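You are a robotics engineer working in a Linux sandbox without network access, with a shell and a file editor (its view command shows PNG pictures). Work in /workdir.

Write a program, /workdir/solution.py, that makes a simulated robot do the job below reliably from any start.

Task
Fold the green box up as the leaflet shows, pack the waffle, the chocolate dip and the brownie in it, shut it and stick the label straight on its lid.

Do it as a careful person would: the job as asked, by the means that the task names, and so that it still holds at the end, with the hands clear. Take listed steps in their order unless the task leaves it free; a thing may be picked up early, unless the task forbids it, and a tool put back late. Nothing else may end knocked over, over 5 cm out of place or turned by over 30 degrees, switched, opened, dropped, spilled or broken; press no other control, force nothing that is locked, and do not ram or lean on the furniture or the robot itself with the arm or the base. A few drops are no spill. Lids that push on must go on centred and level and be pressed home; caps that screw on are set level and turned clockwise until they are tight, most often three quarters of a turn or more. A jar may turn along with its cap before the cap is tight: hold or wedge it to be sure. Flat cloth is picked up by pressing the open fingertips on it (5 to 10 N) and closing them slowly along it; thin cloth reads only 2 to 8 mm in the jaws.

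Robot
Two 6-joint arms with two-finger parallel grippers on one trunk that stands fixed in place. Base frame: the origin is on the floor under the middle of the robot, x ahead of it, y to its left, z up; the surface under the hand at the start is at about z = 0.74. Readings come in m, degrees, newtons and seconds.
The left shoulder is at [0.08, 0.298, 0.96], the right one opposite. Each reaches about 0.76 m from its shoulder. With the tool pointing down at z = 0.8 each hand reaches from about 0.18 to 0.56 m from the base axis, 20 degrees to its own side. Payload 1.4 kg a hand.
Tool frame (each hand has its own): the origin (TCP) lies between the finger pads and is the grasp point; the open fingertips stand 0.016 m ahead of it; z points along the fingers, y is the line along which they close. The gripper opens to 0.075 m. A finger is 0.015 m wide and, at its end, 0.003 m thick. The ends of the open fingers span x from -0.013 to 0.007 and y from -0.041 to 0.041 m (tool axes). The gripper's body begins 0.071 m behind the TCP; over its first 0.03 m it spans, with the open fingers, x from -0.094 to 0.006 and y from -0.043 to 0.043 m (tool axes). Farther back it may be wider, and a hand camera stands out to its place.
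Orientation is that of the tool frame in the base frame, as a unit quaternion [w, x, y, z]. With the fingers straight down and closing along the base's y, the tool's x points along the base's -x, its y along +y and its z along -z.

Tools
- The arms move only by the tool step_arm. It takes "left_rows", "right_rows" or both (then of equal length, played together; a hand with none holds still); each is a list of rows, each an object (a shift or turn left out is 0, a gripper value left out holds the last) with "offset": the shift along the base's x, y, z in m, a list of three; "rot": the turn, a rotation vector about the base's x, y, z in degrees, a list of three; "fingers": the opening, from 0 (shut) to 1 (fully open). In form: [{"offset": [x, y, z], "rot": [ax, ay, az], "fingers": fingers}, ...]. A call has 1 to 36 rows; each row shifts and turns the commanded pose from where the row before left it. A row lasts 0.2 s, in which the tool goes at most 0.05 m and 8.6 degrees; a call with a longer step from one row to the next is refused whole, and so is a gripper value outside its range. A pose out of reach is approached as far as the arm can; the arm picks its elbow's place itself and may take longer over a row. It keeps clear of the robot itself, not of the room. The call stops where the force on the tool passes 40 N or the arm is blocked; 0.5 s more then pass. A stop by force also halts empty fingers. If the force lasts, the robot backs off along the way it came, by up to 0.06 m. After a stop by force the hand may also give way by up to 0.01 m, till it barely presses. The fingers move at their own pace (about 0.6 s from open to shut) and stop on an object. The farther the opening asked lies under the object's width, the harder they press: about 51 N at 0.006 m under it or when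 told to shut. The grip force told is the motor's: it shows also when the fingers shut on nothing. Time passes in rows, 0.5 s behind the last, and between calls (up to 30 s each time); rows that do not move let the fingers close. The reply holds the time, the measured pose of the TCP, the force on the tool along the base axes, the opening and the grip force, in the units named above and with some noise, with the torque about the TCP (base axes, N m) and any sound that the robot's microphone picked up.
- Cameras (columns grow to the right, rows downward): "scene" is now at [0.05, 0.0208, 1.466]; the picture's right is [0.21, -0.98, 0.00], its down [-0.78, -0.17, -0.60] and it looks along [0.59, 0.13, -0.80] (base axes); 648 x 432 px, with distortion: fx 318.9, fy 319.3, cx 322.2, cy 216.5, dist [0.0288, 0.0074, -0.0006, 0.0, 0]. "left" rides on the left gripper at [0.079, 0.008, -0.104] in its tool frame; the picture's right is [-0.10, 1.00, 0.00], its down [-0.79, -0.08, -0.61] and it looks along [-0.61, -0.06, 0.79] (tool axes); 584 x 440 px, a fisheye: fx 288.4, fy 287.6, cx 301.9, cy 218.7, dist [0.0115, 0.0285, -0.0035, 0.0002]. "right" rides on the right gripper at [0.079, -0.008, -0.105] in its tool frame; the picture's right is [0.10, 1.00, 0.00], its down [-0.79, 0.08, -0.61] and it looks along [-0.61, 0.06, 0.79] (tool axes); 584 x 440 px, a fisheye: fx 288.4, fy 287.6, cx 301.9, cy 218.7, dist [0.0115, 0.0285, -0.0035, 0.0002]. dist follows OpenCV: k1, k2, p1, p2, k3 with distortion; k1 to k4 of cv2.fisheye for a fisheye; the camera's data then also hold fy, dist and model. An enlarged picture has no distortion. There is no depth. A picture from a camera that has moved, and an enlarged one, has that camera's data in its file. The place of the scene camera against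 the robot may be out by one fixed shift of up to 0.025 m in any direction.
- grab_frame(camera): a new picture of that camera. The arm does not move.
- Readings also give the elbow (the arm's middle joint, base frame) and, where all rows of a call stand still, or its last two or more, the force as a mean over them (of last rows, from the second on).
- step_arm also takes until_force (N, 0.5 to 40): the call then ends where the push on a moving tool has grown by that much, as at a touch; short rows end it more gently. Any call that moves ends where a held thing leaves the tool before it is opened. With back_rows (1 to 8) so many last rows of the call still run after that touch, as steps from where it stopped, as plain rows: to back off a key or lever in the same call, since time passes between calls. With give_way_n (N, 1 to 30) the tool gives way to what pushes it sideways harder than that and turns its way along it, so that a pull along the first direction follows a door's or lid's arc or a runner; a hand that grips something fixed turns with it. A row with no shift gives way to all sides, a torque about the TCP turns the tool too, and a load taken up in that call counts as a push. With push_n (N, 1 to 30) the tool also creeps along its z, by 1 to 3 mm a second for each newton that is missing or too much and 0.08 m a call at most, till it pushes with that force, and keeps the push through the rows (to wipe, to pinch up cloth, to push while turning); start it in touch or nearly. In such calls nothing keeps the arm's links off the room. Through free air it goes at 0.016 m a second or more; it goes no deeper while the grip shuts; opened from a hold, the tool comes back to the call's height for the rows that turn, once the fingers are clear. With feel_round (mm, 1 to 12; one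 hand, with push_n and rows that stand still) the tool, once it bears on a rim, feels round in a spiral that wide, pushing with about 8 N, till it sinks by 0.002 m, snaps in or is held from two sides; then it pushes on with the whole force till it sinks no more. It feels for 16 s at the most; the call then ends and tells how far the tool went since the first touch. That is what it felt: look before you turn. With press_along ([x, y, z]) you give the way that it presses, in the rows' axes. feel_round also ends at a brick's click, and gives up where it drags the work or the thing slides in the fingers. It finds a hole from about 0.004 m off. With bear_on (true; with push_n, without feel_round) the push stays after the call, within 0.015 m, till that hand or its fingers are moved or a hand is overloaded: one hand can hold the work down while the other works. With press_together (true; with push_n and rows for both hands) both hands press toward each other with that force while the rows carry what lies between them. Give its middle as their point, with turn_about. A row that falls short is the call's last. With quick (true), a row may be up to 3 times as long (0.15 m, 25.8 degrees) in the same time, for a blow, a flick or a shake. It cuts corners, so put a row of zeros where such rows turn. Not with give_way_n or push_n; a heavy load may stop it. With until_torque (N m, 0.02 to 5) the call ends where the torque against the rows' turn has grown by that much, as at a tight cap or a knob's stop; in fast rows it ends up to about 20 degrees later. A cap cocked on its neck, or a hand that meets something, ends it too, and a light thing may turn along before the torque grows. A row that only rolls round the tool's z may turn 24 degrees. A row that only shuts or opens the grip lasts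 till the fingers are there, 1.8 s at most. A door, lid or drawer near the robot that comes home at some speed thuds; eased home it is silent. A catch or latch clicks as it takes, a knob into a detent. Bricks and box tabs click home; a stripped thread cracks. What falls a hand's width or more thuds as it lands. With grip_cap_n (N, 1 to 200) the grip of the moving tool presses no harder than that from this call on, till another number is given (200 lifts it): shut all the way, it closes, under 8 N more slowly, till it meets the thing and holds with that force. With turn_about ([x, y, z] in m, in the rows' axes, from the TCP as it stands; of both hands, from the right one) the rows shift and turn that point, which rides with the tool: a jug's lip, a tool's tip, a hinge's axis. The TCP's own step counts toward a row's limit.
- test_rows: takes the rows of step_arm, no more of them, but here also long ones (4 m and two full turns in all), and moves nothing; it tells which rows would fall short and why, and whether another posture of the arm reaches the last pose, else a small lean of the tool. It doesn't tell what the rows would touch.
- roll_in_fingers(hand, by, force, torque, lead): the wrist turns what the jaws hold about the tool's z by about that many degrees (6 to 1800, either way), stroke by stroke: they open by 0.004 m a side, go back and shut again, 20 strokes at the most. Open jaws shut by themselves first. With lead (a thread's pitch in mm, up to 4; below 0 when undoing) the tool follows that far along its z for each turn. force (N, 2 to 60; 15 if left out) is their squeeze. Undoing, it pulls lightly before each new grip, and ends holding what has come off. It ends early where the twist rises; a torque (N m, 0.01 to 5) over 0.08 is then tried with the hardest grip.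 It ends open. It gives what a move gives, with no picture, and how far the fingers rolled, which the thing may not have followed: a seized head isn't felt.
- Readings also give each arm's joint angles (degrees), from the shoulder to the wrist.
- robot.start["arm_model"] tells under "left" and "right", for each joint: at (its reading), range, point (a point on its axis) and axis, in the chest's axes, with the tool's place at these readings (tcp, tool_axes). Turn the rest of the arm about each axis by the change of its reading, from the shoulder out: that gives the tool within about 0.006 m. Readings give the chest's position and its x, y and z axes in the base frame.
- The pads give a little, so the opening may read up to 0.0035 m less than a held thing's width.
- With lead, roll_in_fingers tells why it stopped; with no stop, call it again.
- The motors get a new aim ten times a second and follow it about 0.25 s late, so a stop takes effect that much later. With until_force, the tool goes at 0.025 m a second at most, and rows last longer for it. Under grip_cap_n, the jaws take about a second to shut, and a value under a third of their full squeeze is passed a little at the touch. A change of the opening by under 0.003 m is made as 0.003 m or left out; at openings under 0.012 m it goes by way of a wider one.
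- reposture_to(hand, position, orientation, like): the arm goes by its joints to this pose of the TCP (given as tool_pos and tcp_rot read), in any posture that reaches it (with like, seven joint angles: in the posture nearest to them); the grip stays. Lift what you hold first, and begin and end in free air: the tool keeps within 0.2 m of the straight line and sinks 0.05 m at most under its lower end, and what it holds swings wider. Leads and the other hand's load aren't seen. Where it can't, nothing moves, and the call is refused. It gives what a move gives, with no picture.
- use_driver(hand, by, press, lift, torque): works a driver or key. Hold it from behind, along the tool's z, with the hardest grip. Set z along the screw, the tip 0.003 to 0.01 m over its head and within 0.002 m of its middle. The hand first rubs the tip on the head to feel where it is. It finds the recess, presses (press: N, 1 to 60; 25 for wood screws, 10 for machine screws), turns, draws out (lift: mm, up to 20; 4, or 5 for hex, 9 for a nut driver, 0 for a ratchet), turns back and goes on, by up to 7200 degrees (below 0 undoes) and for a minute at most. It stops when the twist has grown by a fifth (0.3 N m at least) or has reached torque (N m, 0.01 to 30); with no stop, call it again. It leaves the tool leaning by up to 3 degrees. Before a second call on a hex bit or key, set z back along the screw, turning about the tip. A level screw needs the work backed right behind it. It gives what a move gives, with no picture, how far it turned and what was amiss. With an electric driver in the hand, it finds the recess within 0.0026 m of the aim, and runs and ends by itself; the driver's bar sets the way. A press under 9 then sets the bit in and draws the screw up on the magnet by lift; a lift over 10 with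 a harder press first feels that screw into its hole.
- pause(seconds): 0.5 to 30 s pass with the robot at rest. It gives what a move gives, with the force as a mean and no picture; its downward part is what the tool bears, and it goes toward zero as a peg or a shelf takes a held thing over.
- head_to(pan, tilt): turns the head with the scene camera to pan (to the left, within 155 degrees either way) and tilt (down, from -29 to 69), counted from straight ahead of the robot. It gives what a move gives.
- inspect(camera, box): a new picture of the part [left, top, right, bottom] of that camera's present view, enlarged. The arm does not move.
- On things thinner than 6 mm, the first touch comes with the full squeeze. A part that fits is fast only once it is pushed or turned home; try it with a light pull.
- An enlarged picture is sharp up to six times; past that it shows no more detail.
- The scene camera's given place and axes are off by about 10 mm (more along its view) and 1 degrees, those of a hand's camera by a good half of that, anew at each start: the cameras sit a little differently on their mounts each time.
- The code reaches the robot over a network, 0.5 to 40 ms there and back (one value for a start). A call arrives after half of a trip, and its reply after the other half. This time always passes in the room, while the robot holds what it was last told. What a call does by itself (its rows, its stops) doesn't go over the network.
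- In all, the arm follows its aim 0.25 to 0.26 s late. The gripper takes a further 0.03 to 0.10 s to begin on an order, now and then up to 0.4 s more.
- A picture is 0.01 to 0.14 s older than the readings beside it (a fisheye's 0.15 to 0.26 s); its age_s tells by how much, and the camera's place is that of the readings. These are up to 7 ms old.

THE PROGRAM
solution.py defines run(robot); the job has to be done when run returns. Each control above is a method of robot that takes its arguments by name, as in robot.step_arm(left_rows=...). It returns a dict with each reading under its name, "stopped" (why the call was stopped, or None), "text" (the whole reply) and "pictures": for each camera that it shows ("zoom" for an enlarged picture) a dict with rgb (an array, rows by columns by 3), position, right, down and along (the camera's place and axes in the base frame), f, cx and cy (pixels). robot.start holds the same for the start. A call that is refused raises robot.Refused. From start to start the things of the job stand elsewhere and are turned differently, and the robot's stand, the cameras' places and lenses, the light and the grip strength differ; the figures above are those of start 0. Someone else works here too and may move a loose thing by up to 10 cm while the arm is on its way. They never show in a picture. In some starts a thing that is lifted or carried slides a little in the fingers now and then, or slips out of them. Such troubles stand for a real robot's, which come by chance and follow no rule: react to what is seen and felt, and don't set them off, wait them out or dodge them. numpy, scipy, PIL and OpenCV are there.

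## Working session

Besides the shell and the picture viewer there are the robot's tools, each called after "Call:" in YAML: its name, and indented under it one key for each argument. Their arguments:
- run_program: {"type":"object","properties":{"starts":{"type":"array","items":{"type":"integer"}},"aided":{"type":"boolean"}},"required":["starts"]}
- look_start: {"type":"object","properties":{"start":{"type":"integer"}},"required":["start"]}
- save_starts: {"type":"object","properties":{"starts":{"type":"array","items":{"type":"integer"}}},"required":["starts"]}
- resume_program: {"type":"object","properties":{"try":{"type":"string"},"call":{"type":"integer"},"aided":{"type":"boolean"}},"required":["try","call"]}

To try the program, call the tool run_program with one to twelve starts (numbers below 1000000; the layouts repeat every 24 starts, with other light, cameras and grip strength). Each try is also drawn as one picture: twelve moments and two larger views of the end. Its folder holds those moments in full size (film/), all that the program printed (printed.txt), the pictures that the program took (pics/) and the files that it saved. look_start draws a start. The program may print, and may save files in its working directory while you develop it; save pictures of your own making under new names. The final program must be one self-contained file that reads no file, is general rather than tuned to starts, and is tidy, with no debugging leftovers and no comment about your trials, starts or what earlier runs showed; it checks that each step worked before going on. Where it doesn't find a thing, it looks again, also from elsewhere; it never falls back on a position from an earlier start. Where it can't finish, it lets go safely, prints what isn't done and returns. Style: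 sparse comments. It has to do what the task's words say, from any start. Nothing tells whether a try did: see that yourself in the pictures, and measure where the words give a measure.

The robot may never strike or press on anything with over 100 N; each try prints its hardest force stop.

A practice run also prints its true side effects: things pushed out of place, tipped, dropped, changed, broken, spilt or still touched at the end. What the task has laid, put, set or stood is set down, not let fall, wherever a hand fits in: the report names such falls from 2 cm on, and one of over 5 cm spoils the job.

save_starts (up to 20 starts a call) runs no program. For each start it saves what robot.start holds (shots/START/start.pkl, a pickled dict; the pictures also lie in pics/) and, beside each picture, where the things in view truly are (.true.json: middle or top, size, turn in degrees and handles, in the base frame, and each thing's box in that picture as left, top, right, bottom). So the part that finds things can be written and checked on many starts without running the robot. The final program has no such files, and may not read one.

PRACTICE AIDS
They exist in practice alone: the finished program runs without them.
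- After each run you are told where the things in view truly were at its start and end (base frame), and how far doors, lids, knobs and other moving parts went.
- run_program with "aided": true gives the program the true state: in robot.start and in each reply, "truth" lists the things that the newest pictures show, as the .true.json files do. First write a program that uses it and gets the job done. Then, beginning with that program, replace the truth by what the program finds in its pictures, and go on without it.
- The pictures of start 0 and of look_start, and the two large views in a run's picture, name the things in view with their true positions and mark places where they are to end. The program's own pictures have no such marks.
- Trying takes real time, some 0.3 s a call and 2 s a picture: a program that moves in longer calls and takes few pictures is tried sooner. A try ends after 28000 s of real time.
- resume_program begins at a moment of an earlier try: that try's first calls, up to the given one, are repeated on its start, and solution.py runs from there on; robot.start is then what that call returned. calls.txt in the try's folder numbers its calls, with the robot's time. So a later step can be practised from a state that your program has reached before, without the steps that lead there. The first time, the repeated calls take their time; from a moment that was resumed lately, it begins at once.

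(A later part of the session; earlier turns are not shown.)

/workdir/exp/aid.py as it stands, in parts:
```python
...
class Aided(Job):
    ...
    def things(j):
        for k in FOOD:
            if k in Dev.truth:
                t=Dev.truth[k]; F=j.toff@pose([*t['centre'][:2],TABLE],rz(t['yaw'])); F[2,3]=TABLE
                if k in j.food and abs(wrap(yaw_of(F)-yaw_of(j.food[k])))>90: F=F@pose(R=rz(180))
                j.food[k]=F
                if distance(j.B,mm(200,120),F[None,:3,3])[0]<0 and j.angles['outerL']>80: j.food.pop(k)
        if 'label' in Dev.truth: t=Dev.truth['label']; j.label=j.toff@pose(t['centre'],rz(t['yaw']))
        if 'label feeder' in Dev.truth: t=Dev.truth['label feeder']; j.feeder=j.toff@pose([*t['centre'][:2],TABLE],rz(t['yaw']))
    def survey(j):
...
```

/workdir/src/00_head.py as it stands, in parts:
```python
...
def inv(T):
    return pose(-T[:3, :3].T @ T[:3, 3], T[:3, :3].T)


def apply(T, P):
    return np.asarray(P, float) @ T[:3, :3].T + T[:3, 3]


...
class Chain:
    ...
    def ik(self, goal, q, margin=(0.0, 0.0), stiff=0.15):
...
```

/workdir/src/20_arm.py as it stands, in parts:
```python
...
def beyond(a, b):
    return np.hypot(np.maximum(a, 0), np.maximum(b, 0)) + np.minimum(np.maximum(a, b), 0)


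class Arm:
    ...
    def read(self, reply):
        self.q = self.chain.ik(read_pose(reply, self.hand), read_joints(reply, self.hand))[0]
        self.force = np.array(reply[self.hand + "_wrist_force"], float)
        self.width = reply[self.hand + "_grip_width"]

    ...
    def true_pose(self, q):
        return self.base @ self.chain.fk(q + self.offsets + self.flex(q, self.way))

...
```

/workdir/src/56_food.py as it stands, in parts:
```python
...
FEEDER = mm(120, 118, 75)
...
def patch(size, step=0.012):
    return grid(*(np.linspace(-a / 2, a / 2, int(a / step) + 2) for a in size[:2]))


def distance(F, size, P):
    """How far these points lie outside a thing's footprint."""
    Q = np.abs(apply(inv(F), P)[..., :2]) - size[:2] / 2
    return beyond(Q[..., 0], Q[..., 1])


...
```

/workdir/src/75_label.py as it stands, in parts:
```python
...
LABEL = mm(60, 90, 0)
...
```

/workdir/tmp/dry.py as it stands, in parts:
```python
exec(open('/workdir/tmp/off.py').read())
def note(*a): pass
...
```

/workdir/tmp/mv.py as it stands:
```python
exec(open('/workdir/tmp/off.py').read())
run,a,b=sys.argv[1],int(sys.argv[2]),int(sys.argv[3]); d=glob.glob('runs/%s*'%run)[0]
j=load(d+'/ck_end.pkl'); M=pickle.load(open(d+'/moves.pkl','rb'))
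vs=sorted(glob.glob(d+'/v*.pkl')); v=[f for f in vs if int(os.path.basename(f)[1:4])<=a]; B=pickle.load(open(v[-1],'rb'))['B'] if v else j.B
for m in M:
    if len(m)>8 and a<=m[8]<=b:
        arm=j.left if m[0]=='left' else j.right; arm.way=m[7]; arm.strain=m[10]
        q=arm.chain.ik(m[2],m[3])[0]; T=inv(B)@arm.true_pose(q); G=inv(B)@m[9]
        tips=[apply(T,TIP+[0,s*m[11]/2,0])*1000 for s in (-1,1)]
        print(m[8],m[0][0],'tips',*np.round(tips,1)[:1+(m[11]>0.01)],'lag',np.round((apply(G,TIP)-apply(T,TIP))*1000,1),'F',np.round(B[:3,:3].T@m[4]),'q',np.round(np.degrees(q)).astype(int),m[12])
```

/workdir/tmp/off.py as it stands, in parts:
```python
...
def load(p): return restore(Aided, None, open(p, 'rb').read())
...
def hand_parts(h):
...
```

```bash
cd /workdir && for s in 28 47 30 37; do echo "== $s"; sed -n '/== lock_sides/,/== turn_for/p' runs/080_start$s/log.txt | grep -E "look|wall 96|roll|shut|down|palm|trying" | sed 's/box \[[^]]*\] -\?[0-9]* tilt . | //; s/ tip \[[^]]*\]//; s/feL=[0-9]* //; s/  */ /g' | awk '/roll/{n++; if(n%6!=1 && n%6!=0) next} /palm/{p=$0; next} {if(p){print p; p=""} print}' | cut -c1-150; done
```

```text
== 28
[270] look [425. 45.] -87 F=90 beL=94 oL=32 tL=26 iL=5? feR=91 beR=95 oR=32 tR=26 iR=6? wR=1?
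[282] wall 96 0.43 F=90 B=89 beL=109 oL=32 tL=26 iL=5 feR=91 beR=95 l err [ 0.3 -4. -1.8] F [ 3. 0. 13.] w3
[288] look back [429. 44.] -84 F=90 B=89 lid=-2 beL=96 oL=32 tL=26 iL=5 feR=91? beR=95 oR=32? tR=26? iR=6? wR=1?
[290] roll beL=97 oL=32 tL=26 iL=5 beR=95 oR=71 tR=38 iR=9 wR=1 r err [-3.4 -0.1 -1.3] F [ 2. -3. 1.] w63
[295] roll beL=97 oL=32 tL=26 iL=5 feR=94 beR=94 oR=90 tR=99 iR=48 r err [-8.7 -1.4 -4.4] F [ 4. -3. 4.] w49
[298] shut beL=97 oL=31 tL=26 iL=5 feR=90 beR=90 oR=90 tR=69 iR=111 r err [ 6.6 0.7 -2.9] F [ 5. -2. 6.] w15
[301] down 2 beL=97 oL=31 tL=26 iL=5 feR=90 beR=90 oR=90 tR=80 iR=100 r err [-5. -0.9 -7.7] F [-3. 2. 12.] w10
[306] palm 2 beL=97 oL=31 tL=26 iL=5 feR=90 beR=90 oR=90 tR=90 iR=91 r err [ -2.1 -11.5 -2.1] F [ 1. -5. 36.] w10
[313] look outerL [428. 49.] -84 F=90 B=90 lid=-2 feL=85? beL=94 oL=29? tL=26? iL=5? feR=90 beR=90 oR=90 tR=90 iR=91 wR=-2
[315] roll beL=94 oL=72 tL=37 iL=8 feR=90 beR=90 oR=90 tR=90 iR=91 l err [ 2.5 -2. 0.5] F [-2. -4. 1.] w62
[320] roll beL=94 oL=90 tL=99 iL=46 feR=90 beR=90 oR=90 tR=90 iR=91 l err [ 5.9 -1.7 -0.2] F [-5. -2. 4.] w50
[323] shut beL=90 oL=90 tL=70 iL=110 feR=90 beR=90 oR=90 tR=90 iR=91 l err [-11.8 -1.5 0. ] F [-4. -2. 8.] w16
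[326] down 0 beL=90 oL=90 tL=78 iL=102 feR=90 beR=90 oR=90 tR=90 iR=91 l err [ 0.4 -2.9 -0.7] F [ 1. -0. 16.] w9
[330] palm 2 beL=90 oL=90 tL=80 iL=100 feR=90 beR=90 oR=90 tR=90 iR=91 l err [ 0.2 -5.7 6.3] F [ -4. -12. 31.] w9
[340] look [432. 51.] -85 F=90? B=90? lid=-2? beL=90 oL=90 tL=80 iL=99 wL=-2 feR=90? beR=90? oR=90? tR=89? iR=91? wR=-2?
== 47
[353] look [426. 61.] -92 F=85 beL=94 oL=32 tL=27 iL=6? feR=91 beR=95 oR=33 tR=25 iR=6? wR=1?
[368] wall 96 0.30 F=88 B=92 beL=110 oL=32 tL=27 iL=6 feR=91 beR=95 l err [ 1.8 -5.3 -2.6] F [ 3. -2. 11.] w3
[374] look back [423. 60.] -93 F=86 B=90 lid=-2 beL=101 oL=32 tL=27 iL=6 feR=91? beR=95 oR=33? tR=25? iR=6? wR=1?
[376] roll beL=101 oL=32 tL=27 iL=6 beR=95 oR=74 tR=32 iR=8 wR=1 r err [-0.7 -0.8 -0.1] F [ 3. -2. 1.] w62
[381] roll beL=102 oL=32 tL=27 iL=6 feR=92 beR=95 oR=90 tR=98 iR=46 r err [-9.6 -0.5 1.1] F [ 5. -2. 3.] w48
[384] shut beL=102 oL=32 tL=27 iL=6 feR=90 beR=90 oR=90 tR=70 iR=110 r err [ 6.5 0.7 -0.1] F [ 5. -2. 7.] w13
[387] down 2 beL=102 oL=32 tL=27 iL=6 feR=90 beR=90 oR=90 tR=80 iR=100 r err [-5.6 -3.2 -4.5] F [-3. 2. 12.] w10
[392] palm 2 beL=102 oL=32 tL=27 iL=6 feR=90 beR=90 oR=90 tR=82 iR=99 r err [ -2. -14.3 0.1] F [ 1. -8. 32.] w9
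[399] look outerL [425. 64.] -93 F=88 B=90 lid=-1 feL=92? beL=94 oL=32? tL=27? iL=6? feR=90 beR=90 oR=90 tR=82 iR=98 wR=-2
[401] roll beL=94 oL=75 tL=36 iL=8 feR=90 beR=90 oR=90 tR=83 iR=98 l err [ 4.7 0.1 -2.9] F [-2. 0. 2.] w62
[406] roll beL=94 oL=90 tL=99 iL=49 feR=90 beR=90 oR=90 tR=83 iR=97 l err [10.4 2.2 -4.2] F [-4. -4. 4.] w49
[409] shut beL=90 oL=90 tL=69 iL=111 feR=90 beR=90 oR=90 tR=84 iR=97 l err [-4.8 4.6 -2.3] F [-5. -1. 7.] w13
[412] down 0 beL=90 oL=90 tL=79 iL=101 feR=90 beR=90 oR=90 tR=84 iR=97 l err [ 3.9 -1.8 -8.3] F [ 1. 1. 12.] w10
[416] palm 2 beL=90 oL=90 tL=89 iL=91 feR=90 beR=90 oR=90 tR=84 iR=97 l err [ 4.5 -7.7 0.7] F [-2. -5. 34.] w10
[426] look [425. 55.] -92 F=88? B=90? lid=-1? beL=90 oL=90 tL=88 iL=91 wL=-2 feR=90? beR=90? oR=90? tR=84? iR=95? wR=-2?
== 30
[314] look [429. 114.] -89 F=88 beL=94 oL=33 tL=24 iL=7? feR=93 beR=97 oR=34 tR=26 iR=4? wR=1?
[326] trying stopped in row 2 (right hand): the arm was blocked; the commanded pose is now the measured one
[333] look back [423. 107.] -88 F=86 beL=93 oL=32 tL=24 iL=7 feR=86? beR=97 oR=33? tR=26? iR=4? wR=1?
[338] look back bearL [423. 107.] -88 F=86 beL=93 oL=32 tL=24 iL=7 feR=86? beR=97? oR=33? tR=26? iR=4? wR=1?
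[347] look [426. 111.] -89 F=86 beL=93 oL=32 tL=24 iL=7? feR=86 beR=97 oR=33 tR=26 iR=4? wR=1?
[360] wall 96 0.53 F=86 B=89 beL=108 oL=32 tL=24 iL=7 feR=86 beR=97 l err [-2.9 -2.6 -3.2] F [ 2. 2. 10.] w2
[366] look back [425. 111.] -86 F=80 B=90 lid=-1 beL=98 oL=32 tL=24 iL=7 feR=73? beR=97 oR=33? tR=26? iR=4? wR=1?
[368] roll beL=98 oL=32 tL=24 feR=86 beR=97 oR=76 tR=34 iR=6 wR=1 r err [ 1.8 -9.1 -12.8] F [ 2. -3. 2.] w62
[374] roll beL=98 oL=32 tL=24 iL=7 feR=93 beR=97 oR=90 tR=75 iR=74 r err [-8.6 -6.1 -3.6] F [ 6. -3. 3.] w48
[377] shut beL=98 oL=32 tL=24 iL=7 feR=90 beR=90 oR=90 tR=67 iR=113 r err [ 6.6 -4.8 -3.1] F [ 5. -3. 6.] w16
[380] down 0 beL=98 oL=32 tL=24 iL=7 feR=90 beR=90 oR=90 tR=68 iR=112 r err [-6.8 -6.3 -6.6] F [-3. 1. 16.] w9
[385] palm 2 beL=98 oL=32 tL=24 iL=7 feR=90 beR=90 oR=90 tR=91 iR=90 r err [ -4.5 -17.9 -5.3] F [ 1. -3. 32.] w10
[392] look outerL [426. 115.] -85 F=88 B=90 lid=-2 feL=81? beL=94 oL=29? tL=24? iL=7? feR=90 beR=90 oR=90 tR=90 iR=90 wR=-2
[394] roll beL=94 oL=74 tL=34 iL=10 feR=90 beR=90 oR=90 tR=90 iR=90 l err [ 2.4 -4.5 -3.3] F [-2. -0. 1.] w62
[399] roll beL=94 oL=90 tL=99 iL=50 feR=90 beR=90 oR=90 tR=90 iR=90 l err [ 4.5 -6.1 -4.4] F [-4. -4. 4.] w49
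[402] shut beL=90 oL=90 tL=72 iL=109 feR=90 beR=90 oR=90 tR=90 iR=90 l err [-11.4 -4.3 -2.4] F [-5. -3. 9.] w16
[405] down 0 beL=90 oL=90 tL=78 iL=102 feR=90 beR=90 oR=90 tR=90 iR=90 l err [-0.4 -4.7 -4.2] F [ 1. -0. 16.] w9
[409] palm 2 beL=90 oL=90 tL=81 iL=100 feR=90 beR=90 oR=90 tR=90 iR=90 l err [-0.6 -9. 2. ] F [ -1. -10. 32.] w9
[419] look [427. 113.] -85 F=89 B=90? lid=-1 beL=90 oL=90 tL=81 iL=98 feR=90? beR=90? oR=90? tR=89? iR=90? wR=-2?
== 37
[441] look [441. 59.] -86 F=85 beL=94 oL=31 tL=26 iL=6? feR=92 beR=97 oR=36 tR=22 iR=8? wR=1?
[457] wall 96 0.33 F=85 B=74 beL=106 oL=31 tL=26 iL=6 feR=92 beR=97 l err [-2.7 5.2 9.1] F [ 4. -1. 10.] w4
[463] look back [440. 60.] -84 F=85 B=76 beL=98 oL=31 tL=26 iL=6 feR=92? beR=97 oR=36? tR=22? iR=8? wR=1?
[468] look back bearL [429. 51.] -77 F=85? B=31? lid=-1? beL=94? oL=30 tL=26 iL=6 feR=91? beR=97? oR=36? tR=22? iR=8? wR=1?
[479] look [445. 74.] -67 F=85? B=30? lid=-1? beL=94 oL=30 tL=26 iL=6 feR=83? beR=97? oR=32? tR=22? iR=7? wR=1?
[491] look [442. 71.] -69 F=88? B=31? lid=-1? beL=94 oL=30 tL=25 iL=6 feR=83? beR=97? oR=32? tR=22? iR=7? wR=1?
[503] look [439. 70.] -72 F=89? B=30? lid=-1? beL=94 oL=30 tL=25 iL=6 feR=84? beR=97? oR=33? tR=22? iR=7? wR=1?
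[512] look [430. 67.] -72 F=89 B=31 lid=-1? beL=94 oL=30 tL=25 iL=6? feR=84 beR=97 oR=33 tR=22 iR=7? wR=1?
[524] wall 96 0.54 F=89 B=88 beL=108 oL=30 tL=25 iL=6 feR=84 beR=97 l err [0.2 1.4 4. ] F [ 3. 3. 13.] w3
[530] look back [431. 67.] -71 F=89 B=88 lid=-2 beL=98 oL=30 tL=25 iL=6 feR=84? beR=97 oR=33? tR=22? iR=7? wR=1?
[532] roll beL=99 oL=30 tL=25 iL=6 beR=97 oR=74 tR=29 iR=10 wR=1 r err [-2.8 -2. -1.7] F [ 1. -0. 2.] w62
[537] roll beL=100 oL=30 tL=25 iL=6 feR=93 beR=93 oR=90 tR=99 iR=50 r err [-9.8 -4.4 -8. ] F [ 4. -4. 3.] w49
[540] shut beL=100 oL=30 tL=25 iL=6 feR=90 beR=90 oR=90 tR=71 iR=109 r err [ 4.1 -0.5 -6.3] F [ 3. -3. 4.] w14
[543] down 2 beL=100 oL=30 tL=25 iL=6 feR=90 beR=90 oR=90 tR=80 iR=100 r err [-6.7 -0.6 -8.5] F [-1. 2. 13.] w9
[548] palm 2 beL=100 oL=30 tL=25 iL=6 feR=90 beR=90 oR=90 tR=90 iR=91 r err [ -4. -14. -3.1] F [ 2. -8. 35.] w10
[555] look outerL [427. 73.] -72 F=88 B=89 lid=-2 feL=87? beL=94 oL=30? tL=25? iL=6? feR=90 beR=90 oR=90 tR=89 iR=91 wR=-2
[557] roll beL=94 oL=72 tL=37 iL=9 feR=90 beR=90 oR=90 tR=89 iR=91 l err [ 0.9 -1.6 2.5] F [-2. -3. 1.] w62
[562] roll beL=93 oL=90 tL=99 iL=47 feR=90 beR=90 oR=90 tR=89 iR=91 l err [ 4.7 -2. 1.7] F [-5. -3. 3.] w48
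[565] shut beL=90 oL=90 tL=69 iL=111 feR=90 beR=90 oR=90 tR=90 iR=91 l err [-10.9 -1.4 1.5] F [-5. -0. 8.] w16
[568] down 2 beL=90 oL=90 tL=80 iL=100 feR=90 beR=90 oR=90 tR=90 iR=91 l err [ 0.9 -4.3 -0.6] F [ 1. -0. 15.] w9
[573] palm 2 beL=90 oL=90 tL=91 iL=90 feR=90 beR=90 oR=90 tR=90 iR=91 l err [ -1.8 -12.6 -0.6] F [ 1. -2. 32.] w10
[583] look [430. 70.] -73 F=88? B=89? lid=-2? beL=90 oL=90 tL=89 iL=90 feR=90? beR=90? oR=90? tR=89? iR=91? wR=-2?
```

```bash
cd /workdir && grep -E "places|survey" runs/080_start29/log.txt | head -3 | cut -c1-200; sed -n '/== fold_right/,$p' runs/080_start29/log.txt | sed 's/box \[[^]]*\] -\?[0-9]* tilt/t/' | cut -c1-190 | head -24; python3 tmp/mv.py 080_start29 199 208 | cut -c1-170
```

```text
[41] == survey
[42] survey w[511, 356, 749],88,t0 c[608, 376, 748],37,t0 b[407, 443, 748],129,t0 l[521, -252, 815],-119,t0
[42] CKPT survey call 42
[170] == fold_right
[176] look [425.  45.] -89 F=82 feL=91 beL=94 oL=32 tL=30 iL=6 feR=-42 beR=1
[186] flat t 0 | F=82 feL=91 beL=94 oL=32 tL=30 beR=172 wR=1 r tip [21.2 85.8 10.8] err [0.3 1.8 2.5] F [-1.  0.  8.] w75
[189] look bearR [425.  46.] -89 F=82 feL=91 beL=94 oL=32 tL=30 iL=6 feR=-42 beR=96 wR=1?
[195] flat t 0 | F=63 feL=91 beL=94 oL=32 tL=30 feR=172 beR=96 r tip [ 66.6 -59.2  12.6] err [ 1.6 -1.6  1.6] F [0. 6. 0.] w0
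[198] look fearR [425.  46.] -89 F=76 feL=91 beL=94 oL=32 tL=30 iL=6 feR=91 beR=96 wR=1?
[204] STOPPED stopped in row 4 (right hand): the force on the tool passed its limit at 64 N (the readings are from after the stop); the commanded pose is now the measured one
[204] trying stopped in row 4 (right hand): the force on the tool passed its limit at 64 N (the readings are from after the stop); the commanded pose is now the measured one
[209] look outerR [425.  45.] -89 F=76 feL=91 beL=94 oL=32 tL=30 iL=6 feR=91 beR=96 wR=1?
[217] look [426.  45.] -89 F=76 feL=91 beL=94 oL=32 tL=30 iL=6 feR=91 beR=96 wR=1?
[231] up t 0 | F=76 feL=91 beL=94 oL=32 tL=30 iL=6 feR=91 beR=96 r tip [ 48.1   4.6 118.6] err [ 0.5  4.6 -2.5] F [ 2. -5. -1.] w75
[234] look outerR [426.  45.] -89 F=76 feL=91 beL=94 oL=32 tL=30 iL=6 feR=91 beR=96 wR=1?
[246] up t 0 | F=76 feL=91 beL=94 oL=32 tL=30 iL=6 feR=91 beR=96 r tip [ 46.7   4.1 119.4] err [-0.9  4.1 -1.7] F [ 2. -2.  0.] w75
[249] look outerR [426.  45.] -89 F=76 feL=91 beL=94 oL=32 tL=30 iL=6 feR=91 beR=96 wR=1?
[260] up t 0 | F=76 feL=91 beL=94 oL=32 tL=30 iL=6 feR=91 beR=96 r tip [ 45.2   6.4 121.4] err [-2.4  6.4  0.3] F [ 1. -1.  0.] w75
[263] look outerR [426.  45.] -89 F=76 feL=91 beL=94 oL=32 tL=30 iL=6 feR=91 beR=96 wR=1?
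[274] up t 0 | F=76 feL=91 beL=94 oL=32 tL=30 iL=6 feR=91 beR=96 r tip [ 47.6   1.9 120.8] err [ 0.   1.9 -0.3] F [ 4. -5. -0.] w75
[277] look outerR [426.  45.] -89 F=76 feL=91 beL=94 oL=32 tL=30 iL=6 feR=91 beR=96 wR=1?
[288] up t 0 | F=76 feL=91 beL=94 oL=32 tL=30 iL=6 feR=91 beR=96 r tip [ 45.4   3.1 120.5] err [-2.2  3.1 -0.6] F [ 3. -5. -1.] w75
[291] look outerR [426.  45.] -89 F=76 feL=91 beL=94 oL=32 tL=30 iL=6 feR=91 beR=96 wR=1?
[291] TROUBLE the box's outerR panel stays at 0 degrees ['                     ~~~~~~~~~~~~~~~^^', '    self.until(self.lift_side, R, "outerR", 22)', '  File "solution.py", line 1823, in unt
[292] survey w[521, 409, 749],87,t0 c[608, 376, 748],37,t0 b[407, 443, 748],129,t0 l[528, -112, 740],176,t180
[293] end t 0 | F=76 feL=91 beL=94 oL=32 tL=30 iL=6 feR=91 beR=96 
[293] CKPT end call 293
199 r tips [250.5  -3.8  17.8] [175.6  -3.8  18.5] lag [  2.    3.8 -12.5] F [-1. -3.  7.] q [17 47 86 46 87 18] 
200 r tips [249.7  -4.2  16.8] [174.8  -4.1  17.2] lag [  2.8   4.2 -11.3] F [-2. -5. 13.] q [17 47 87 46 87 18] 
201 r tips [249.8  -3.6  17.4] [174.9  -3.4  17.9] lag [  2.6   3.5 -12. ] F [-2. -8. 14.] q [17 47 86 47 87 18] 
202 r tips [250.1  -4.   17. ] [175.7  -3.9  17.8] lag [  2.1   4.  -11.7] F [-5. -4. 16.] q [16 47 86 47 87 17] 
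203 r tips [250.4  -4.1  17.3] [175.9  -4.5  18.6] lag [  1.9   4.3 -12.3] F [-5. -5. 17.] q [16 47 86 47 87 17] 
204 l tips [-11.5  19.7   9. ] lag [-4.5 -6.8 -9. ] F [-1. -1.  5.] q [ 27  36 121 -16  84  34] 
204 r tips [251.8  -1.   11.3] [176.9  -1.5  12.7] lag [ -3.3   1.2 -14.4] F [-2. -1.  3.] q [16 48 86 45 87 17] 
205 r tips [251.3  -1.4  10.6] [176.4  -1.9  11.8] lag [ 0.1  0.1 -0.2] F [-1. -1.  2.] q [16 48 86 45 87 17] 
206 r tips [251.3  -1.4  10.6] [176.4  -1.9  11.8] lag [ 0.1  0.1 -0.2] F [-0. -0.  1.] q [16 48 86 45 87 17] 
207 r tips [252.7   6.7  70.4] [177.6   6.1  72.2] lag [-0.3 -7.8 -0.3] F [-1. -0.  0.] q [16 42 82 54 87 16] 
208 r tips [ 548.1 -209.7  230.3] [ 481.4 -175.3  230.1] lag [-2.5  0.5  1.9] F [-1. -2. -2.] q [-43   7  95  79  89 -15] 
```

View /workdir/runs/080_start29/film.png

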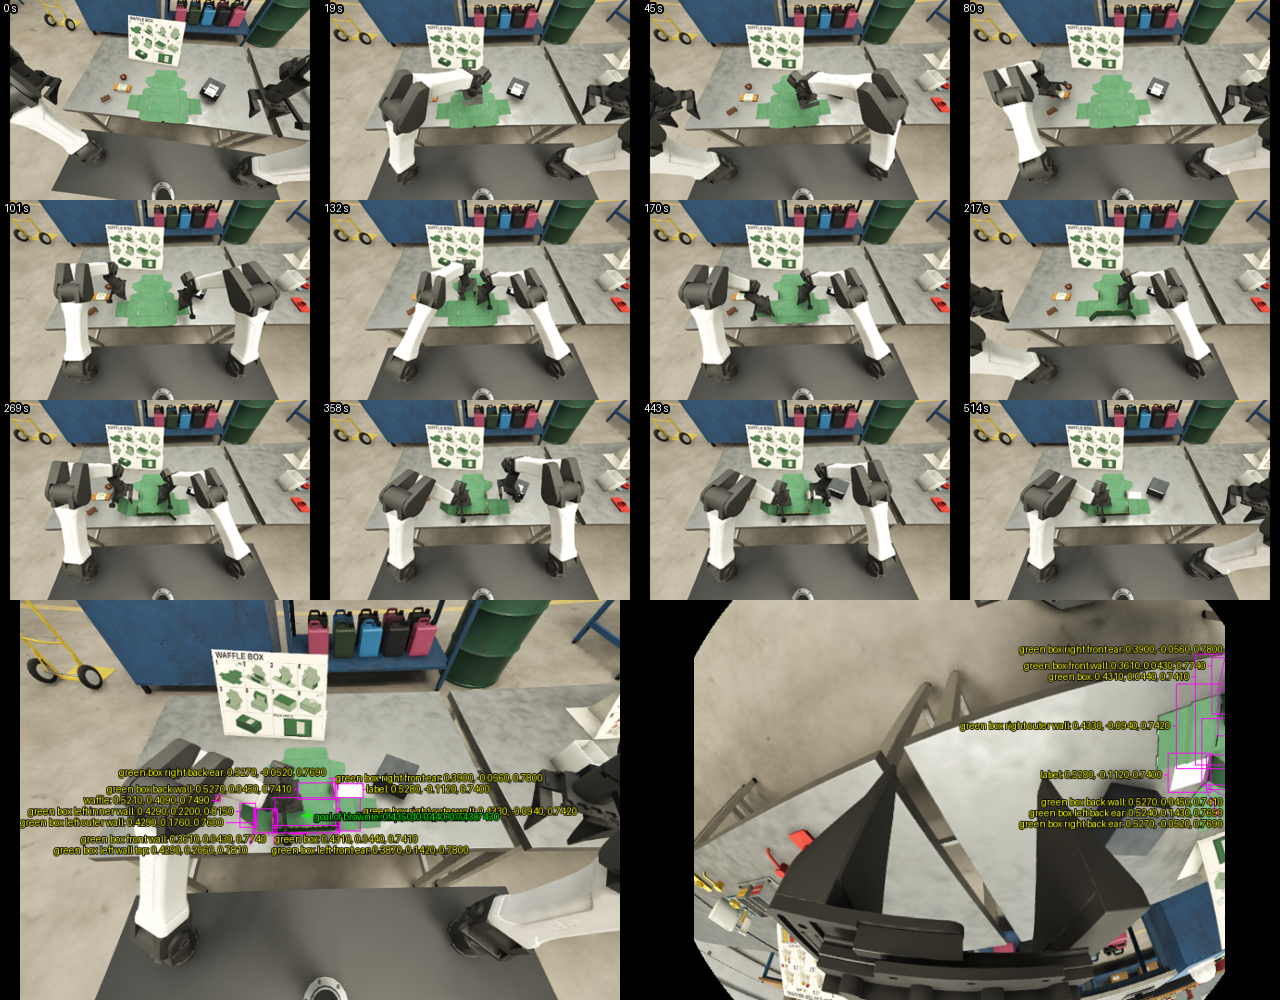

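```bash
cd /workdir && cat > tmp/t25.py <<'EOF'
exec(open('/workdir/tmp/off.py').read())
j=load('runs/080_start29/ck_fold_left.pkl'); R=j.right
d=pickle.load(open(glob.glob('runs/080_start29/v198*')[0],'rb')); B=d['B']
print('place',j.place[:2,3]*1000,'B',B[:2,3]*1000,'toff',j.toff[:3,3]*1000)
print('feeder corners',np.round(apply(inv(B)@j.feeder,patch(FEEDER,1))[:,:2]*1000).tolist())
print('label corners',np.round(apply(inv(B)@j.label,patch(LABEL,1))*1000).tolist())
print({k:v for k,v in d['known']['label feeder'].items()})
for m in pickle.load(open('runs/080_start29/moves.pkl','rb')):
    if m[0]=='right' and m[8] in (199,203):
        q=R.chain.ik(m[2],m[3])[0]; T=R.true_pose(q); print(np.round((inv(B)@T)[:3]*[100,100,100,1000]))
        for n,P in hand_parts(.0375).items():
            P=apply(T,P); dd=beyond(distance(j.feeder,FEEDER,P),P[:,2]-.815); print(n,round(dd.min()*1000),np.round(apply(inv(B),P[dd.argmin()])*1000))
EOF
python3 tmp/t25.py; python3 - <<'EOF'
import pickle,cv2,glob,numpy as np
ims=[]
for f in ('/workdir/runs/080_start29/v198*','/workdir/runs/080_start29/v209*'):
    d=pickle.load(open(glob.glob(f)[0],'rb')); im=cv2.imdecode(d['rgb'],1)[:,:,::-1]; h,w=im.shape[:2]; im=im[h//5:,w//2:]; ims.append(cv2.resize((255*(im/255.)**.6).astype(np.uint8),(560,560)))
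cv2.imwrite('/workdir/tmp/out.jpg',np.hstack(ims))
EOF
```

```text
place [422.  55.] B [424.6  45.5] toff [-5.7 -0.1  0. ]
feeder corners [[236.0, 98.0], [294.0, 200.0], [340.0, 38.0], [399.0, 141.0]]
label corners [[249.0, 62.0, 73.0], [294.0, 141.0, 73.0], [301.0, 33.0, 73.0], [346.0, 111.0, 73.0]]
{'name': 'label feeder', 'centre': [0.554, -0.271, 0.777], 'size': [0.12, 0.118, 0.075], 'yaw': -119.0, 'tilt': 0, 'foot_top_z': [0.74, 0.815], 'call': 170}
[[  -0. -100.   -1.  211.]
 [-100.    0.   -0.   -4.]
 [   0.    1. -100.   34.]]
f- 35 [234.  68.  96.]
f+ 45 [212.  70.  99.]
body 31 [255.  90. 105.]
cam 138 [213.  -3. 169.]
[[   0. -100.   -2.  212.]
 [-100.   -0.   -1.   -4.]
 [   1.    2. -100.   34.]]
f- 33 [236.  68.  95.]
f+ 43 [214.  71.  98.]
body 30 [257.  91. 103.]
cam 136 [216.  -2. 169.]
```

View /workdir/tmp/out.jpg

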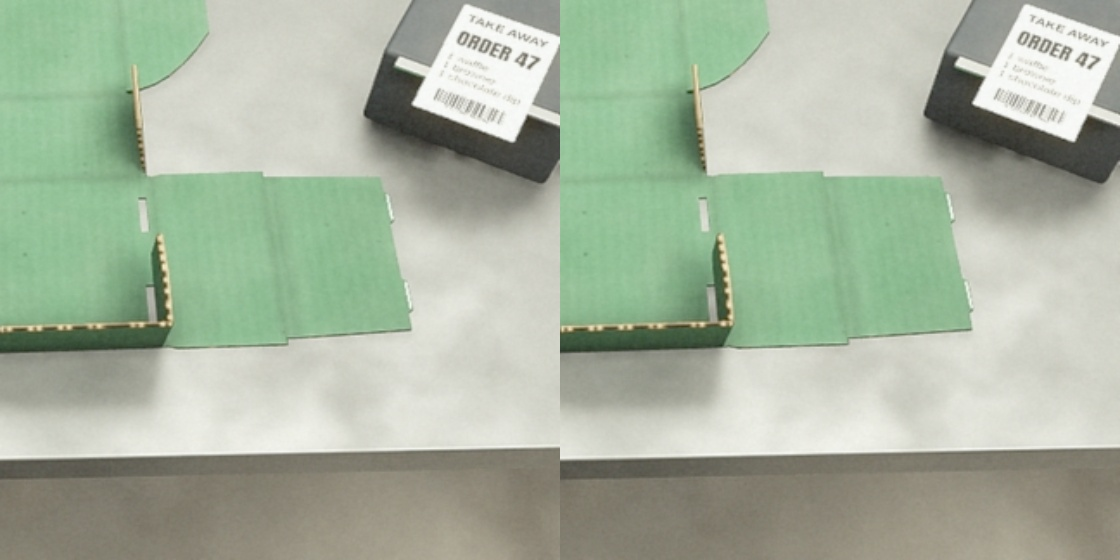

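```bash
cd /workdir && sed -n '/== shut_lid/,$p' runs/080_start47/log.txt | sed 's/box \[\([^]]*\)\] \(-\?[0-9]*\) tilt/\1 \2 t/; s/ \(fe\|be\|o\|t\|i\)[LR]=[0-9]*?\?//g; s/  */ /g' | cut -c1-190 | head -34; echo; sed -n '/== shut_lid/,/== stick/p' runs/080_start28/log.txt | sed 's/box \[\([^]]*\)\] \(-\?[0-9]*\) tilt/\1 \2 t/; s/ \(fe\|be\|o\|t\|i\)[LR]=[0-9]*?\?//g; s/  */ /g' | cut -c1-190 | head -16
```

```text
[634] == shut_lid
[638] pinched 0.441, 0.025, 0.742 -91 t 0 | F=90 lid=-1 tuck=1 wL=86 wR=87 l tip [-49. 65.3 223.8] err [ 1. 1.1 -0.6] F [-1. 6. 1.] w2
[640] swung 0.441, 0.025, 0.741 -91 t 0 | F=90 lid=-2 tuck=86 wL=86 wR=87 l tip [-50.3 28.5 192.1] err [-0.3 1.9 -1. ] F [-3. -1. 5.] w2
[643] route right via 1 spare 4 least 14
[644] TEXT ['right hand out of reach, approached as far as the arm can: row 30 (row 30: joint 4 at its end (1 is at the shoulder); short by 0.012 m and 0.0 degrees)']
[645] TEXT ['right hand out of reach, approached as far as the arm can: row 1 (row 1: joint 4 at its end (1 is at the shoulder); short by 0.011 m and 0.0 degrees)']
[654] handed 0.441, 0.025, 0.741 -91 t 0 | lid=3 tuck=89 wL=72 wR=87 r tip [ 25.1 38.6 185.5] err [ 5.1 -13.2 -4.5] F [ 1. -2. 2.] w59
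[655] before 0.441, 0.025, 0.741 -91 t 0 | B=90 lid=5 tuck=104 wL=72 wR=87 r tip [ 25.5 35.2 169.6] err [ 5.5 -16.2 -9.4] F [-2. 5. 5.] w59
[657] clasped [-1. 1.9 -3.9] 0.448, 0.027, 0.742 -90 t 0 | lid=1 tuck=99 wL=72 wR=87 r tip [ 22.6 48.6 179.9] err [ 2.6 -2.8 0.9] F [ 1. -3. 3.] w59
[658] before 0.45, 0.027, 0.741 -89 t 0 | B=90 lid=4 tuck=114 wL=72 wR=87 r tip [ 22.3 46.2 163.6] err [ 2.3 -1.8 -5.5] F [-2. 4. 4.] w53
[660] clasped [-1.1 1.9 -2.6] 0.451, 0.027, 0.741 -89 t 0 | B=90 lid=3 tuck=112 wL=72 wR=87 r tip [ 21.4 47.5 166.3] err [ 1.4 -0.5 -2.8] F [ 0. -1. 1.] w53
[661] before 0.452, 0.028, 0.741 -89 t 0 | B=90 lid=3 tuck=114 wL=72 wR=87 r tip [ 19.9 49.3 166.7] err [-0.1 1.9 0.5] F [-0. 0. 1.] w44
[661] clasped [-1.1 1.9 -2.6] 0.452, 0.028, 0.741 -89 t 0 | B=90 lid=3 tuck=114 wL=72 wR=87 r tip [ 19.9 49.3 166.7] err [-0.1 1.9 0.5] F [-0. 0. 1.] w44
[662] before 0.453, 0.029, 0.741 -88 t 0 | B=90 lid=3 tuck=117 wL=72 wR=87 r tip [ 17.5 54.1 170.2] err [-2.5 3.7 6.2] F [ 3. -6. 0.] w35
[664] clasped [-0.9 1.5 -3.8] 0.453, 0.029, 0.741 -88 t 0 | B=90 lid=5 tuck=122 wL=72 wR=87 r tip [ 17.9 50.5 164.7] err [-2.1 0.2 0.7] F [-1. -0. 5.] w35
[665] CKPT clasped call 665
[666] lid 15 0.44, 0.022, 0.741 -91 t 0 | B=91 lid=17 tuck=139 wL=72 wR=87 r tip [ 26.8 17.4 145. ] err [ 6.8 -5.7 -11.6] F [-1. 4. 5.] w32
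[667] lid 30 0.428, 0.022, 0.742 -93 t 1 | B=91 lid=21 tuck=147 wL=73 wR=87 r tip [ 28.5 -0.7 137.9] err [ 8.5 -2.3 -5.5] F [-1. 4. 4.] w33
[668] lid 45 0.427, 0.023, 0.746 -93 t 4 | B=91 lid=21 tuck=163 wL=72 wR=87 r tip [ 25.7 -1.1 142.7] err [ 5.7 14.8 17.5] F [3. 2. 8.] w33
[669] lid 64 0.432, 0.036, 0.756 -95 t 13 | F=90 B=91 lid=22 tuck=172 wL=72 wR=87 r tip [ 10. -16.7 157.4] err [-10. 13.5 60.7] F [ 5. -4. 20.] w38
[670] roll 69 0.437, 0.038, 0.752 -98 t 10 | F=90 B=91 lid=22 tuck=160 wL=72 wR=87 r tip [ 5.6 -10.8 151. ] err [-14.4 30.5 60.9] F [ 1. 2. 10.] w39
[671] roll 72 0.436, 0.039, 0.746 -98 t 4 | F=90 B=91 lid=22 tuck=142 wL=72 wR=87 r tip [ 5.3 -9.3 139.5] err [-14.7 40.5 50.5] F [1. 4. 8.] w45
[672] roll 77 0.403, 0.045, 0.742 -94 t 0 | F=90 B=91 lid=13 tuck=128 wR=87 r tip [ 4.5 -21.6 118.5] err [-15.5 35.5 29.2] F [ 1. -2. 10.] w51
[673] roll 88 0.403, 0.045, 0.749 -93 t 7 | F=90 B=90 lid=16 tuck=133 wR=87 r tip [ 4.6 -4.8 118.2] err [-15.4 50.4 44.3] F [ 1. -2. 20.] w47
[675] STOPPED stopped in row 2 (right hand): the held thing left the tool; the commanded pose is now the measured one
[678] look lid tuck [ 303. -172.] -129 F=90? B=90 lid=8 tuck=98 wL=71? wR=87
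[685] STOPPED stopped in row 4 (right hand): the arm was blocked; the commanded pose is now the measured one
[685] trying stopped in row 4 (right hand): the arm was blocked; the commanded pose is now the measured one
[690] look lid [382. -94.] -132 F=90? B=90 lid=11 tuck=98 wL=70? wR=87
[697] STOPPED stopped in row 4 (right hand): the arm was blocked; the commanded pose is now the measured one
[697] trying stopped in row 4 (right hand): the arm was blocked; the commanded pose is now the measured one
[699] TEXT ["right hand out of reach, approached as far as the arm can: row 1 (row 1: the arm can't take that pose from this posture; short by 0.0 m and 3.0 degrees)"]
[703] look lid [379. -34.] -138 F=90? B=91? lid=11 tuck=96? wL=69? wR=87
[710] pressed 0.328, 0.043, 0.741 -156 t 0 | B=91 lid=13 tuck=96 wR=87 r tip [ 32.7 -35.7 59. ] err [ 2.7 1. -9. ] F [ 4. 2. 24.] w0

[543] == shut_lid
[547] pinched 0.428, 0.032, 0.742 -91 t 0 | F=90 lid=-1 tuck=2 wL=86 wR=86 l tip [-49.8 63.4 225.1] err [0.2 0. 0.7] F [0. 3. 0.] w2
[549] swung 0.428, 0.032, 0.741 -91 t 0 | F=90 lid=-2 tuck=86 wL=86 wR=86 l tip [-52. 26. 190.8] err [-2. -0.4 -2.3] F [-1. 0. 4.] w2
[559] handed 0.429, 0.032, 0.742 -91 t 0 | B=89 lid=1 tuck=91 wL=86 wR=86 r tip [ 21.8 41.8 184.9] err [ 1.8 -6.5 -4.7] F [-1. -2. 4.] w59
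[560] before 0.429, 0.032, 0.741 -91 t 0 | B=89 lid=2 tuck=104 wL=86 wR=86 r tip [ 22.9 39.6 171.8] err [ 2.9 -8.6 -6.8] F [-3. 3. 4.] w59
[562] clasped [-0.3 1.3 -2.6] 0.429, 0.032, 0.743 -91 t 1 | B=89 tuck=103 wL=86 wR=86 r tip [ 22.7 47. 176.6] err [ 2.7 -1.2 -2. ] F [ 1. -2. 0.] w59
[563] before 0.43, 0.032, 0.741 -91 t 0 | B=89 tuck=118 wL=86 wR=86 r tip [ 23.4 44.3 162.5] err [ 3.4 -0.8 -6.2] F [-1. 4. 3.] w53
[565] clasped [-0.5 1.2 -1. ] 0.432, 0.033, 0.742 -91 t 0 | B=89 tuck=114 wL=86 wR=86 r tip [ 20.8 45.2 166. ] err [ 0.8 0.1 -2.7] F [ 2. -1. 1.] w53
[566] before 0.436, 0.034, 0.741 -90 t 0 | B=89 lid=1 tuck=114 wL=86 wR=86 r tip [ 19.4 46.7 167.1] err [-0.6 2.1 1.4] F [-2. 4. 3.] w44
[566] clasped [-0.5 1.2 -1. ] 0.436, 0.034, 0.741 -90 t 0 | B=89 lid=1 tuck=114 wL=86 wR=86 r tip [ 19.4 46.7 167.1] err [-0.6 2.1 1.4] F [-2. 4. 3.] w44
[567] before 0.438, 0.035, 0.741 -90 t 0 | B=90 lid=2 tuck=116 wL=86 wR=86 r tip [ 17.3 50.6 169.1] err [-2.7 3.1 5.5] F [ 3. -6. 1.] w34
[570] clasped [-0.1 0.7 -2.7] 0.438, 0.035, 0.741 -90 t 0 | B=90 lid=3 tuck=119 wL=86 wR=86 r tip [ 17.8 49.5 166. ] err [-2.2 2. 2.4] F [ 0. -2. 4.] w34
[571] CKPT clasped call 571
[572] lid 15 0.434, 0.031, 0.741 -90 t 0 | F=90 B=91 lid=20 tuck=133 wL=86 wR=86 r tip [ 23.5 16. 143.5] err [ 3.5 -6.5 -12.9] F [-2. 5. 4.] w34
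[573] lid 30 0.433, 0.03, 0.741 -90 t 0 | F=90 B=91 lid=36 tuck=132 wL=88 wR=88 r tip [ 25.2 -6.7 128.1] err [ 5.2 -7.8 -15.2] F [-2. 2. 2.] w34
[574] lid 45 0.432, 0.03, 0.741 -90 t 0 | F=90 B=91 lid=52 tuck=132 wR=88 r tip [ 25.5 -23. 108.6] err [ 5.5 -6.7 -16.3] F [1. 0. 5.] w34
```

```bash
cd /workdir && F='s/box \[\([^]]*\)\] \(-\?[0-9]*\) tilt/\1 \2 t/; s/ \(fe\|be\|o\|t\|i\)[LR]=[0-9]*?\?//g; s/  */ /g; s/hand out of reach, approached as far as the arm can/OOR/'; sed -n '/== stick_label/,$p' runs/080_start30/log.txt | sed "$F" | grep -v survey | cut -c1-170 | head -22; python3 tmp/mv.py 080_start30 674 682 | cut -c1-170; echo;  sed -n '/== stick_label/,$p' runs/080_start37/log.txt | sed "$F" | cut -c1-200 | head -22; sed -n '/== stick_label/,$p' runs/080_start28/log.txt | sed "$F" | cut -c1-200 | head -12
```

```text
[672] == stick_label
[674] label plan left (60, -75, 1) 6
[682] trying the jaws don't get to the label
[687] label plan left (60, -75, 1) 6
[695] trying the jaws don't get to the label
[700] label plan left (60, -60, 1) 6
[708] trying the jaws don't get to the label
[713] label plan left (60, -60, 1) 6
[721] trying the jaws don't get to the label
[726] label plan left (60, -45, 1) 6
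[734] trying the jaws don't get to the label
[739] label plan left (60, -45, 1) 6
[750] held w[472, 25, 752],-93,t0 l[310, -199, 815],-95,t0
[752] TROUBLE the label is not on the lid ['Traceback (most recent call last):', " note('==',name); getattr(j,name)(); ckpt(j,name)", ' File "solution.py", line 1970, in 
[754] end 0.44, 0.026, 0.741 -93 t 0 | 
[754] CKPT end call 754
675 l tips [ 187.1 -165.5   72.1] [ 188.1 -142.7   85. ] lag [1.2 0.6 3.6] F [-1. -1.  2.] q [ 56  39 136 -71  59 -39] 
676 l tips [ 187.9 -164.8   75.8] [ 188.6 -142.2   89. ] lag [ 0.5  0.  -0.3] F [-0.  1.  2.] q [ 56  40 136 -73  59 -39] 
678 l tips [ 218.8 -159.9   75.6] [ 219.2 -137.4   89. ] lag [-1.1 -1.9 -6.9] F [-2. -1.  2.] q [ 59  43 129 -71  61 -38] 
679 l tips [ 220.2 -159.3   75.1] [ 220.7 -136.8   88.5] lag [-2.6 -2.5 -6.4] F [-1. -2.  3.] q [ 59  43 129 -70  61 -37] 
680 l tips [ 220.1 -160.    74.5] [ 220.5 -137.4   87.8] lag [-2.4 -1.9 -5.8] F [2. 1. 3.] q [ 59  43 129 -70  61 -37] 
681 l tips [ 220.  -160.2   74.5] [ 220.4 -137.6   87.8] lag [-2.3 -1.7 -5.8] F [2. 2. 3.] q [ 59  43 129 -70  61 -37] 
682 l tips [ 219.8 -160.3   74.5] [ 220.2 -137.7   87.8] lag [-2.2 -1.6 -5.8] F [ 2. -0.  3.] q [ 59  43 129 -70  61 -37] 

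[828] == stick_label
[830] survey b[422, 55, 751],-91,t0 l[440, -296, 815],-92,t0
[830] label plan right (35, -30, -1) 32
[843] held b[422, 55, 751],-91,t0 l[462, -290, 867],-91,t40
[848] over b[422, 55, 751],-91,t0 l[453, 2, 846],-91,t41 r tip [ 13.8 -14.1 127.8] err [-1.2 0.6 -2.3] F [ 6. -4. 1.] w0
[853] laid b[417, 57, 751],-91,t0 l[445, -1, 822],-91,t10 r tip [ 15.6 -29.9 87.3] err [ 0.6 -0.6 -0.7] F [ 4. -2. -0.] w0
[853] route left via 8 spare 15 least 33
[855] TEXT ['left OOR: row 1 (row 1: the arm would meet the other arm; short by 0.008 m and 1.0 degrees)']
[856] TEXT ['left OOR: row 1 (row 1: the arm would meet the other arm; short by 0.019 m and 3.0 degrees)']
[857] TEXT ['left OOR: row 1 (row 1: the arm would meet the other arm; short by 0.027 m and 4.0 degrees)']
[858] TEXT ['left OOR: row 1 (row 1: the arm would meet the other arm; short by 0.035 m and 5.0 degrees)']
[859] TEXT ['left OOR: row 1 (row 1: the arm would meet the other arm; short by 0.042 m and 6.0 degrees)']
[859] pinned b[416, 57, 751],-91,t0 l[445, -1, 822],-91,t11 l tip [14.1 27.4 73.3] err [ 0.1 -1.6 5.3] F [-0. -5. 1.] w0
[860] TEXT ['right OOR: row 1 (row 1: the arm would meet the other arm; short by 0.02 m and 2.0 degrees)']
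[861] TEXT ['right OOR: row 1 (row 1: the arm would meet the other arm; short by 0.02 m and 2.0 degrees)']
[862] TEXT ['right OOR: row 1 (row 1: the arm would meet the other arm; short by 0.02 m and 2.0 degrees)']
[863] TEXT ['right OOR: row 1 (row 1: the arm would meet the other arm; short by 0.016 m and 1.0 degrees)']
[864] TEXT ['right OOR: row 1 (row 1: the arm would meet the other arm; short by 0.018 m and 1.0 degrees)']
[865] TEXT ['right OOR: row 1 (row 1: the arm would meet the other arm; short by 0.02 m and 1.0 degrees)']
[866] TEXT ['right OOR: row 1 (row 1: the arm would meet the other arm; short by 0.023 m and 1.0 degrees)']
[867] TEXT ['right OOR: row 1 (row 1: the arm would meet the other arm; short by 0.026 m and 1.0 degrees)']
[868] TEXT ['right OOR: row 1 (row 1: the arm would meet the other arm; short by 0.029 m and 1.0 degrees)']
[593] == stick_label
[595] survey w[458, 35, 752],89,t0 c[405, -15, 753],68,t4 b[408, 71, 751],-92,t0 l[491, -455, 815],-99,t0
[595] label plan right (42, 15, -1) 17
[607] held b[408, 71, 751],-92,t0 l[505, -459, 875],-99,t45
[612] over b[408, 71, 751],-92,t0 l[438, 12, 860],-92,t48 r tip [ 22.4 -9.3 136.9] err [-0.1 -1.1 -0.1] F [ 2. -2. 0.] w0
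[614] laid b[410, 73, 751],-92,t0 l[430, 11, 827],-92,t25 r tip [ 22.7 -27.6 88.5] err [0.2 0.6 0.5] F [ 2. -1. -1.] w0
[617] pinned b[409, 73, 751],-92,t0 l[430, 11, 827],-92,t33 l tip [13.6 28.1 69.9] err [-0.4 -0.9 1.9] F [-1. -3. 9.] w0
[619] off b[409, 73, 751],-92,t0 l[424, 11, 810],-92,t3 r tip [ 21.3 -61.7 87.1] err [-1.2 0.3 -6.9] F [-2. 1. -1.] w9
[624] survey b[409, 72, 751],-92,t0 l[424, 11, 809],-92,t2
[645] CKPT stick_label call 645
[646] survey b[409, 72, 751],-92,t0 l[424, 11, 809],-92,t2
[647] end 
```

```bash
cd /workdir && F='s/box \[\([^]]*\)\] \(-\?[0-9]*\) tilt/\1 \2 t/; s/  */ /g; s/hand out of reach, approached as far as the arm can/OOR/'; awk -F'[][]' '$2>=138 && $2<=168' runs/080_start30/log.txt | sed "$F" | cut -c1-170; python3 tmp/mv.py 080_start30 146 149 | cut -c1-170; python3 tmp/mv.py 080_start30 161 163 | cut -c1-170;  python3 tmp/mv.py 080_start30 322 326 | cut -c1-170
```

```text
[140] look fearL [419. 113.] -91 F=17 feL=10? beL=94
[140] CKPT wall20 call 140
[148] STOPPED stopped in row 4 (right hand): the force on the tool passed its limit at 40 N (the readings are from after the stop); the commanded pose is now the measured
[149] trying stopped in row 4 (right hand): the force on the tool passed its limit at 40 N (the readings are from after the stop); the commanded pose is now the measured 
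[154] look front [453. 112.] -95 F=60 feL=10 beL=94 tL=1? beR=1
[161] dragged [3. 8.] 0.44, 0.119, 0.741 -91 t 0 | F=59 feL=10 beL=94 tL=1 beR=1 
[162] dragged [4. 3.] 0.435, 0.12, 0.741 -90 t 0 | F=59 feL=10 beL=94 tL=1 beR=1 
[163] STOPPED stopped in row 2 (left hand): the force on the tool passed its limit at 40 N (the readings are from after the stop); the commanded pose is now the measured 
[163] trying stopped in row 2 (left hand): the force on the tool passed its limit at 40 N (the readings are from after the stop); the commanded pose is now the measured o
146 l tips [-41.7 -76.5  55.4] lag [-0.3 -7.9 -6.5] F [-2. -4. -3.] q [ 36   7 145   0  94 -57] F=80
147 l tips [-40.3 -49.5  57.5] lag [-1.7 -7.4 -3.7] F [-2. -7. -0.] q [ 33  11 139   1  92 -60] F=104
148 l tips [-37.8 -29.   52.6] lag [-4.2 -1.6 -8.4] F [ 1.  2. -1.] q [ 31  15 136   1  91 -62] F=110 feL=4
149 r tips [25.7 19.8 -3.5] lag [-2.7 -1.3  3.5] F [ 2.  0. 17.] q [36 65 62 32 69 43] F=86 feL=10
161 l tips [-68.8 -15.7   1.2] lag [ 2.1 -2.7 -1.2] F [ 0.  5. 10.] q [ 12  31 126  -6  83  17] 
161 r tips [55.6 -1.9  0.9] lag [-2.4 -8.  -0.9] F [-0.  7. 11.] q [ 44  50  87  13 101  46] 
162 l tips [-69.5 -20.8   1. ] lag [ 4.4  0.2 -1. ] F [-0.  6.  8.] q [ 12  31 126  -6  83  18] 
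162 r tips [55.4 -7.2  1. ] lag [-4.2 -9.1 -1. ] F [ 0.  5. 13.] q [ 45  50  88  12 102  47] 
163 l tips [-60.9 -13.7   8.9] [-70.7 -14.5   6.6] lag [ 3.  -4.6 -7.8] F [ 0. -1.  1.] q [ 12  30 126  -6  83  18] 
163 r tips [56.  -2.7  5.5] lag [ -6.5 -15.8  -5.5] F [ 2. -2.  4.] q [ 45  49  89  12 103  47] 
322 l tips [-79.7 100.6  27.1] [-123.9  100.7   30.5] lag [3.3 5.2 7.3] F [ 1. -1. -1.] q [10 63 52 61 92 11] 
323 l tips [-78.8 102.2  30.1] [-123.1  102.2   33.4] lag [2.5 3.6 4.4] F [ 1.  1. -2.] q [10 63 52 61 92 11] 
324 l tips [-77.  103.4  32.3] [-121.3  103.4   35.1] lag [0.6 2.4 2.4] F [ 0. -1. -2.] q [10 63 51 61 92 11] 
325 l tips [-97.7 105.3  37.7] lag [ 0.4  0.5 -1.7] F [1. 5. 0.] q [10 63 50 62 92 11] 
326 r tips [-18.4  10.2  13.7] lag [ 10.4  -7.6 -13.7] F [ 2. -2.  4.] q [ 44  52  96 -14  86  54] 
```

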